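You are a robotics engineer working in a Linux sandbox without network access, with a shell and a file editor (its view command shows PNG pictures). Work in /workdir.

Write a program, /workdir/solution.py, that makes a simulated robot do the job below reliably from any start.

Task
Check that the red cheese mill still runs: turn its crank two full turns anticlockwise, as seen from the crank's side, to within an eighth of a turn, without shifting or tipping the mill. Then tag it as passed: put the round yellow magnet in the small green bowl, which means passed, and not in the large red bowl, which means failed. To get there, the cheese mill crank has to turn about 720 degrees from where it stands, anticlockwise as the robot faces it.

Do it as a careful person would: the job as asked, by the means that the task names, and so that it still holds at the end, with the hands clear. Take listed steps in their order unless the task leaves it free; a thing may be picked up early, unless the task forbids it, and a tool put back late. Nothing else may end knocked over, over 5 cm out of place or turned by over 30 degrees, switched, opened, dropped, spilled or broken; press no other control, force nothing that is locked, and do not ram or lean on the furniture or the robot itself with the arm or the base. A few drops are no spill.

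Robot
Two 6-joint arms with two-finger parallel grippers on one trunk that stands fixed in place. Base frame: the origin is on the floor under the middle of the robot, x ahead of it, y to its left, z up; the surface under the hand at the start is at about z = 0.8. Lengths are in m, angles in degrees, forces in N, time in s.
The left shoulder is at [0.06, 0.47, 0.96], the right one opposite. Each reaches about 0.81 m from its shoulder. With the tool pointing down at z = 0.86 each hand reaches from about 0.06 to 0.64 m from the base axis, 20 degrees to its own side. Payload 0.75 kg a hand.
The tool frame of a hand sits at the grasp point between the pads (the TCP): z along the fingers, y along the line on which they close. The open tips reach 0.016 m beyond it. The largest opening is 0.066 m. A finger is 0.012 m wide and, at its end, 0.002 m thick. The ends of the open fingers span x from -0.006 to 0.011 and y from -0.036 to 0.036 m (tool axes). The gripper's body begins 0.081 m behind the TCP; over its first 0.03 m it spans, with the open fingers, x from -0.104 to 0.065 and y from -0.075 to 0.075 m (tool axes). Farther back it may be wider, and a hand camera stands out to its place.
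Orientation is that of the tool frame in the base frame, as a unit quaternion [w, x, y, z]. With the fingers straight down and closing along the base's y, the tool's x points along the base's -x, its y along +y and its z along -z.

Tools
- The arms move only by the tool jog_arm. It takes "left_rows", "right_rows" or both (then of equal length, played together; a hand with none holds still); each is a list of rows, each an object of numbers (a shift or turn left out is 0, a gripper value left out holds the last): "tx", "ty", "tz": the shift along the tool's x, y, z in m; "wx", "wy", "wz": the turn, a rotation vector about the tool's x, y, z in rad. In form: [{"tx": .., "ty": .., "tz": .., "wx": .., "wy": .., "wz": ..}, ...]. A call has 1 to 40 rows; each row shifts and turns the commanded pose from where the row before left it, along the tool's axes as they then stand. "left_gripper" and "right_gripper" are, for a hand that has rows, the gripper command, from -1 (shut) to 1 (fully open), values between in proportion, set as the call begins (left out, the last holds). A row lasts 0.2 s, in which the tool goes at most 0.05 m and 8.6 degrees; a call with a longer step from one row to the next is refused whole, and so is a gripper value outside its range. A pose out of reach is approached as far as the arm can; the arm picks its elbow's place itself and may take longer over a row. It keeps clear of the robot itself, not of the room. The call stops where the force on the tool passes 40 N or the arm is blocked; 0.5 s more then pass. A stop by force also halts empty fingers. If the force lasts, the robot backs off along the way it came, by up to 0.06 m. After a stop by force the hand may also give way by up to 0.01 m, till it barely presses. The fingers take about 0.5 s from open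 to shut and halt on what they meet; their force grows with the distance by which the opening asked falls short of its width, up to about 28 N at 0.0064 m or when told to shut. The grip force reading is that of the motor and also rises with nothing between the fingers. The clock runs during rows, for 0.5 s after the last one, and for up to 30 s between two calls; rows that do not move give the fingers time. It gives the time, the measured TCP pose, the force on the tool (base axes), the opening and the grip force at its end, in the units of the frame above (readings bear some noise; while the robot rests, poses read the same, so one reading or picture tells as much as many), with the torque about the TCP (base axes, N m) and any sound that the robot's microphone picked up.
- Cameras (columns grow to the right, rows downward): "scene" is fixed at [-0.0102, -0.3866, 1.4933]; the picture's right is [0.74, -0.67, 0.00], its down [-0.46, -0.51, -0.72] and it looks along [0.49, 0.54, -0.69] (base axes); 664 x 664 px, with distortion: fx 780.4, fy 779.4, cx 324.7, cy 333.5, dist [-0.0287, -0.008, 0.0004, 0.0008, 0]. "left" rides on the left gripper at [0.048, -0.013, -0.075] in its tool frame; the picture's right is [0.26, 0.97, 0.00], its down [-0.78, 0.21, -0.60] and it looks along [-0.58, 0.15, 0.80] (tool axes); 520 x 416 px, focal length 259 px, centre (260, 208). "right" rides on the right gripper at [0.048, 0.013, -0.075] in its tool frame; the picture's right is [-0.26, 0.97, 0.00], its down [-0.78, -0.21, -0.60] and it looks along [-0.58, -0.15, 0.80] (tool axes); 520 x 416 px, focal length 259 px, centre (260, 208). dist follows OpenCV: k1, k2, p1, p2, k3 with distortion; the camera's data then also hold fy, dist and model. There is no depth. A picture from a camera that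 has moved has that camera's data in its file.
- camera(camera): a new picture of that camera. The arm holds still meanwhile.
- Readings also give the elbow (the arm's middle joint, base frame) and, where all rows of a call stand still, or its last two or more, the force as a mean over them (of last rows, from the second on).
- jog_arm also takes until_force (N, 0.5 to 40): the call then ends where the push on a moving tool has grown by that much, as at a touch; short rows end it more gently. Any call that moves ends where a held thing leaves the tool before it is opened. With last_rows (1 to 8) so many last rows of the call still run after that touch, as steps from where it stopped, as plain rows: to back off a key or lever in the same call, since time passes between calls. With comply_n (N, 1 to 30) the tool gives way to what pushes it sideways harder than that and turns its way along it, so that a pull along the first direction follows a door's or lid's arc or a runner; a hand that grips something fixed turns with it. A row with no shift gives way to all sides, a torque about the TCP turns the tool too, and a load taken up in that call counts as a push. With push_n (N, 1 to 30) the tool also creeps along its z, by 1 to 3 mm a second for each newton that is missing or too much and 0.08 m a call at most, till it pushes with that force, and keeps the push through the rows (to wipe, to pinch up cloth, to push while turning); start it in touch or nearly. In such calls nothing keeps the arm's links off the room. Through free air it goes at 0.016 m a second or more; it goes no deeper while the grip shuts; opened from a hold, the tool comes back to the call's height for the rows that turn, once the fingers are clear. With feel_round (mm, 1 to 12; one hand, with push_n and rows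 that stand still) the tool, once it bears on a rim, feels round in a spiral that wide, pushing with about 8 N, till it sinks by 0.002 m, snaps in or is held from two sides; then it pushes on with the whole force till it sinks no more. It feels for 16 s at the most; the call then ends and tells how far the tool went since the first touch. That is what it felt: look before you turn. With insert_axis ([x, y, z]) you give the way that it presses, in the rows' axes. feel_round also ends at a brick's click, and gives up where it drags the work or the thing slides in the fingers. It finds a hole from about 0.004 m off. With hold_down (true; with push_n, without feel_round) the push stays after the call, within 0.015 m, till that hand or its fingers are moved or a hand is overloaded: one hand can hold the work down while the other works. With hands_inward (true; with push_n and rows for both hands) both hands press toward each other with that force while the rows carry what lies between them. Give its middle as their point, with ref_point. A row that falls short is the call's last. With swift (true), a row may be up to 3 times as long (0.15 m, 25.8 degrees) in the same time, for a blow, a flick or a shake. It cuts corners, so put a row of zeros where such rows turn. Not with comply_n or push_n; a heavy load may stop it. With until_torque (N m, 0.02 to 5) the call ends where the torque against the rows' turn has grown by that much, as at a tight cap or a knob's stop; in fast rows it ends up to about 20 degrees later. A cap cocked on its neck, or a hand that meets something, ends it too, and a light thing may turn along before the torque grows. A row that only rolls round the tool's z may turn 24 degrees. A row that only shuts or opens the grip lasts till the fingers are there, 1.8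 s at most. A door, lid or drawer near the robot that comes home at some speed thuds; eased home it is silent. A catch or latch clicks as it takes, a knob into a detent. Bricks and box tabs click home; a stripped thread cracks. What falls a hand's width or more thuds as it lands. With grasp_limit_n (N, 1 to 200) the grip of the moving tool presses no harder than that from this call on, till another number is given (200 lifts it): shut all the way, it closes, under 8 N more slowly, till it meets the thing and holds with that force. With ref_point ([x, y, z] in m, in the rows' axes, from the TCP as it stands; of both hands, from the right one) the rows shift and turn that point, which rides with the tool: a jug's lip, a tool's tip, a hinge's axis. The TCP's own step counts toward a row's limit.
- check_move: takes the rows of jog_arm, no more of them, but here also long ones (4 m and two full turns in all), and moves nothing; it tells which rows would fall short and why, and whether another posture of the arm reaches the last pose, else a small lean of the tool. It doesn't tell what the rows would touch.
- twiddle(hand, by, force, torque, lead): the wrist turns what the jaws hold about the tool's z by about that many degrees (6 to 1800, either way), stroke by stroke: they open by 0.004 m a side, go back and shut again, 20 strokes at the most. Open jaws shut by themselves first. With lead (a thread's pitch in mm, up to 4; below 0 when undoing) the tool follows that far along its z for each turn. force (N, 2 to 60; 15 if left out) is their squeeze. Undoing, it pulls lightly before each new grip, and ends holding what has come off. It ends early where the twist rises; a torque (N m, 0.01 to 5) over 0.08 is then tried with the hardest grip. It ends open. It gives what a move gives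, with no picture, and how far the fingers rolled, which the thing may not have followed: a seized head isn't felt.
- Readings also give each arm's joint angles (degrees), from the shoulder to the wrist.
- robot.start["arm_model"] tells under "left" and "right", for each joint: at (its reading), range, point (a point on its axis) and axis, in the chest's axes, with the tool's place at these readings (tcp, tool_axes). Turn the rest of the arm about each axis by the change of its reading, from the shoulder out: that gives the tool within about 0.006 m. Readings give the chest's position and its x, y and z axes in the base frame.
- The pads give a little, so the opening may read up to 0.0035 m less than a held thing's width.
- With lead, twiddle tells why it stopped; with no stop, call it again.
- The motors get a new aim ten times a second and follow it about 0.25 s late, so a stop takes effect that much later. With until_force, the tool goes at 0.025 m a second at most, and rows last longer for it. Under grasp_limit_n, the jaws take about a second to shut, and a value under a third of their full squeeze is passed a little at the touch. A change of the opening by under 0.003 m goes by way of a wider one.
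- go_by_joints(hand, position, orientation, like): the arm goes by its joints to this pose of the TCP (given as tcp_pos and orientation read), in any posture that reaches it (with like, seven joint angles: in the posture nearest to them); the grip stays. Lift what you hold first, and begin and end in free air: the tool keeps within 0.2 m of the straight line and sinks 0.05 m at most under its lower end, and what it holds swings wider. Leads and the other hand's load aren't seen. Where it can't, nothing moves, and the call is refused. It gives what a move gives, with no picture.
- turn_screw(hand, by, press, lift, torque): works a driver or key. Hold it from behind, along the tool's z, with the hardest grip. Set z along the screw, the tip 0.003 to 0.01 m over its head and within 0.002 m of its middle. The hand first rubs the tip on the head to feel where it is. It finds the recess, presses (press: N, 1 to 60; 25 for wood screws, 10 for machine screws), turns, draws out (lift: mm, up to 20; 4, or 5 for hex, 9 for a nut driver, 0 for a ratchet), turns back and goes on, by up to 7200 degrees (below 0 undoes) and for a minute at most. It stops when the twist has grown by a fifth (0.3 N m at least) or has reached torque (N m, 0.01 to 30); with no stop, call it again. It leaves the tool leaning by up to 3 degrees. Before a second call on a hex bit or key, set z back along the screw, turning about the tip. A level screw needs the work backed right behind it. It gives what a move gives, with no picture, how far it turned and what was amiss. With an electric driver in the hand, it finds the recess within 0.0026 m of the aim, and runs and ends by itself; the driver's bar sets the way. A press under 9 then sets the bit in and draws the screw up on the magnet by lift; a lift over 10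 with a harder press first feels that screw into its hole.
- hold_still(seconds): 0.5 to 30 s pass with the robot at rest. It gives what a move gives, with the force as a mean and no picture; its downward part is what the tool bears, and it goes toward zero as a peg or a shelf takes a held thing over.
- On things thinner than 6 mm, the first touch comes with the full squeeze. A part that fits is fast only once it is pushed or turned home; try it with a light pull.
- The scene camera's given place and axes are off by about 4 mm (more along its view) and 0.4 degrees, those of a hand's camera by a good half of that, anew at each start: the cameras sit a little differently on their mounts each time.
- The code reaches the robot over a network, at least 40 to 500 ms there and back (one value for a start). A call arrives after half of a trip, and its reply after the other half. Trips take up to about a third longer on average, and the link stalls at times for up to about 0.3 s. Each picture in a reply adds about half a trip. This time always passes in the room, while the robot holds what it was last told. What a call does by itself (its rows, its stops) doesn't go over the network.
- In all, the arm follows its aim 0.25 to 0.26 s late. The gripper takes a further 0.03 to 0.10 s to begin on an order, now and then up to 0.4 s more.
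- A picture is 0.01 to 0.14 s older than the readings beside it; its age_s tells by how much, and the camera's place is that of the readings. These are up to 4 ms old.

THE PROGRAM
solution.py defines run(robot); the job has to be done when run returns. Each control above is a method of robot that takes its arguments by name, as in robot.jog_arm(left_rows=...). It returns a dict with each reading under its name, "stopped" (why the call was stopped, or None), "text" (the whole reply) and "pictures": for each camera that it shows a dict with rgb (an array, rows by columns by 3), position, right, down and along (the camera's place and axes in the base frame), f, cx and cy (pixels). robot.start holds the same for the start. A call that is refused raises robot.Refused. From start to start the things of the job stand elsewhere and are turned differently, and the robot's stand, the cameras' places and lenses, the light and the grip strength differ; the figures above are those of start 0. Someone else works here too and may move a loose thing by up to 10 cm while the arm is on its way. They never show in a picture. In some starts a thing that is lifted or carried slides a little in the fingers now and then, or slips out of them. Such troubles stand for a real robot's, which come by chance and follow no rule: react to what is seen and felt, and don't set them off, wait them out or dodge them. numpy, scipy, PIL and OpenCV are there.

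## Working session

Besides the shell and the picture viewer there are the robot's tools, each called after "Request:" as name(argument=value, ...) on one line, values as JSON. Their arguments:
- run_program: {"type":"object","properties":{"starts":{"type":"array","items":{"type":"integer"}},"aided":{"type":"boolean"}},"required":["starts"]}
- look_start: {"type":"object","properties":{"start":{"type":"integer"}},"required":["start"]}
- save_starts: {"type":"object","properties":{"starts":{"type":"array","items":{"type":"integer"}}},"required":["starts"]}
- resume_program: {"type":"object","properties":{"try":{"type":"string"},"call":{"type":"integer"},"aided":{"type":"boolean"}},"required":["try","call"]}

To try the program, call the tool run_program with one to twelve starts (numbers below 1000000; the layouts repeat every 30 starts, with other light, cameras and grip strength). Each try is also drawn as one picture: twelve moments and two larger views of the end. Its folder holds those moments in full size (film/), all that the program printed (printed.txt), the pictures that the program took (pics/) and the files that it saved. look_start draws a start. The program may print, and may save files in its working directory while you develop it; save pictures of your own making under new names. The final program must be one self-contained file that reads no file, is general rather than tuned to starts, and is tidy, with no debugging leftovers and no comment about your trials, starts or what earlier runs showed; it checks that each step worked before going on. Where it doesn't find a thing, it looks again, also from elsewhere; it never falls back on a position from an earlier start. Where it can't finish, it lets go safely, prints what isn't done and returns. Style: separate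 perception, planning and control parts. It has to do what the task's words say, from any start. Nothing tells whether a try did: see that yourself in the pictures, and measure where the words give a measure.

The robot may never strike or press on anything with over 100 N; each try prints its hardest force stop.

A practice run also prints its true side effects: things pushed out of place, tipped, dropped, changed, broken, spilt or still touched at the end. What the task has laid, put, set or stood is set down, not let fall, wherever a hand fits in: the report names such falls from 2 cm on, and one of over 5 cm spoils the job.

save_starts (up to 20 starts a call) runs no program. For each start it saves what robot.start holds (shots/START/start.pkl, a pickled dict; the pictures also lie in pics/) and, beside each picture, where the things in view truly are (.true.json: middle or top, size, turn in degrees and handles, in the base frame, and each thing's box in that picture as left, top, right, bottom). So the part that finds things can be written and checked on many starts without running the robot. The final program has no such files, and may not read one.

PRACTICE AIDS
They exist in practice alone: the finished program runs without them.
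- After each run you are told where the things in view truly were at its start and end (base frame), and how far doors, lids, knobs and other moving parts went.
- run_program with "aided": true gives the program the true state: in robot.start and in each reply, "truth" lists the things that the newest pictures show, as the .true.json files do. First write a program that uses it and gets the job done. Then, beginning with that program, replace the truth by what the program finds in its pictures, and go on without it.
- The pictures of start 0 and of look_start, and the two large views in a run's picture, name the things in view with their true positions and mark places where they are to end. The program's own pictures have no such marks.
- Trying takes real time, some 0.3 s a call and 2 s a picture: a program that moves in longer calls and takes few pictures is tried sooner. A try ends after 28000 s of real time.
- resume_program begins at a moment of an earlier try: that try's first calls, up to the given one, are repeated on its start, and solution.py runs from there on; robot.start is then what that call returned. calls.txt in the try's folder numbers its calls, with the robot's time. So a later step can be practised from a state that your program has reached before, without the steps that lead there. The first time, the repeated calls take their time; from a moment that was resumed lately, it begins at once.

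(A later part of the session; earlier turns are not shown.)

View /workdir/v.png

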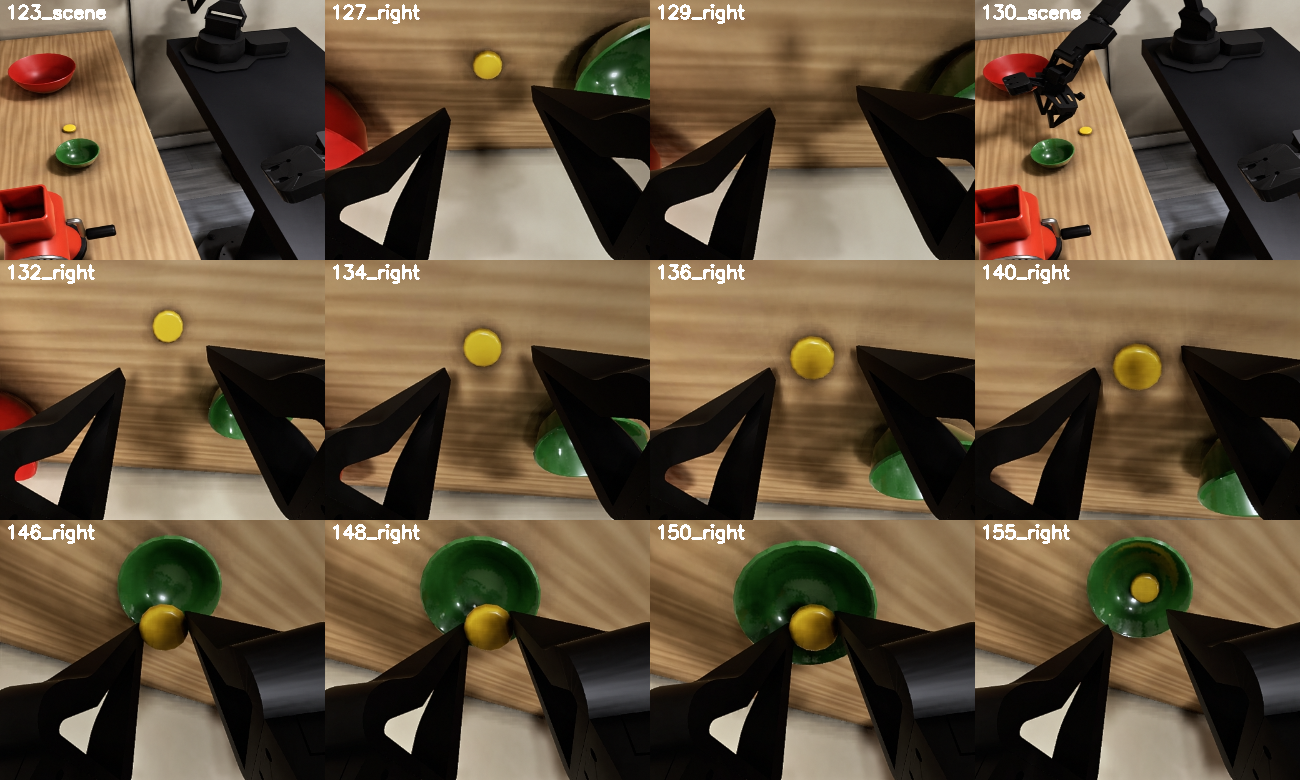

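View /workdir/v2.png

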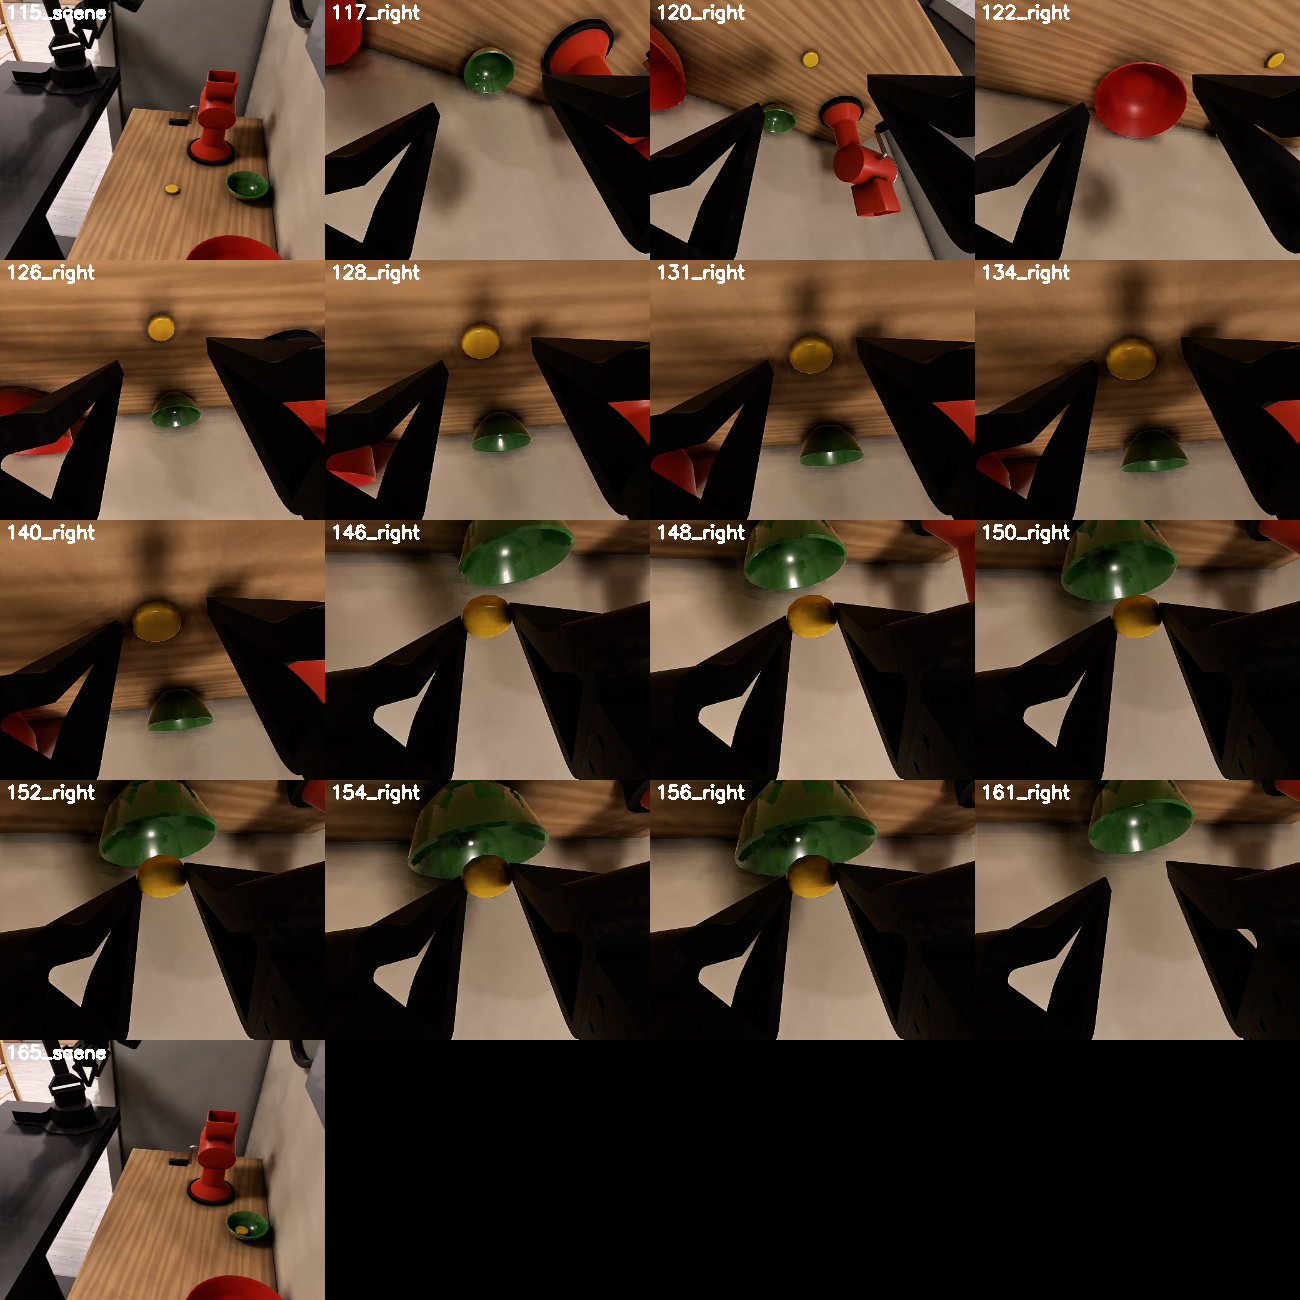

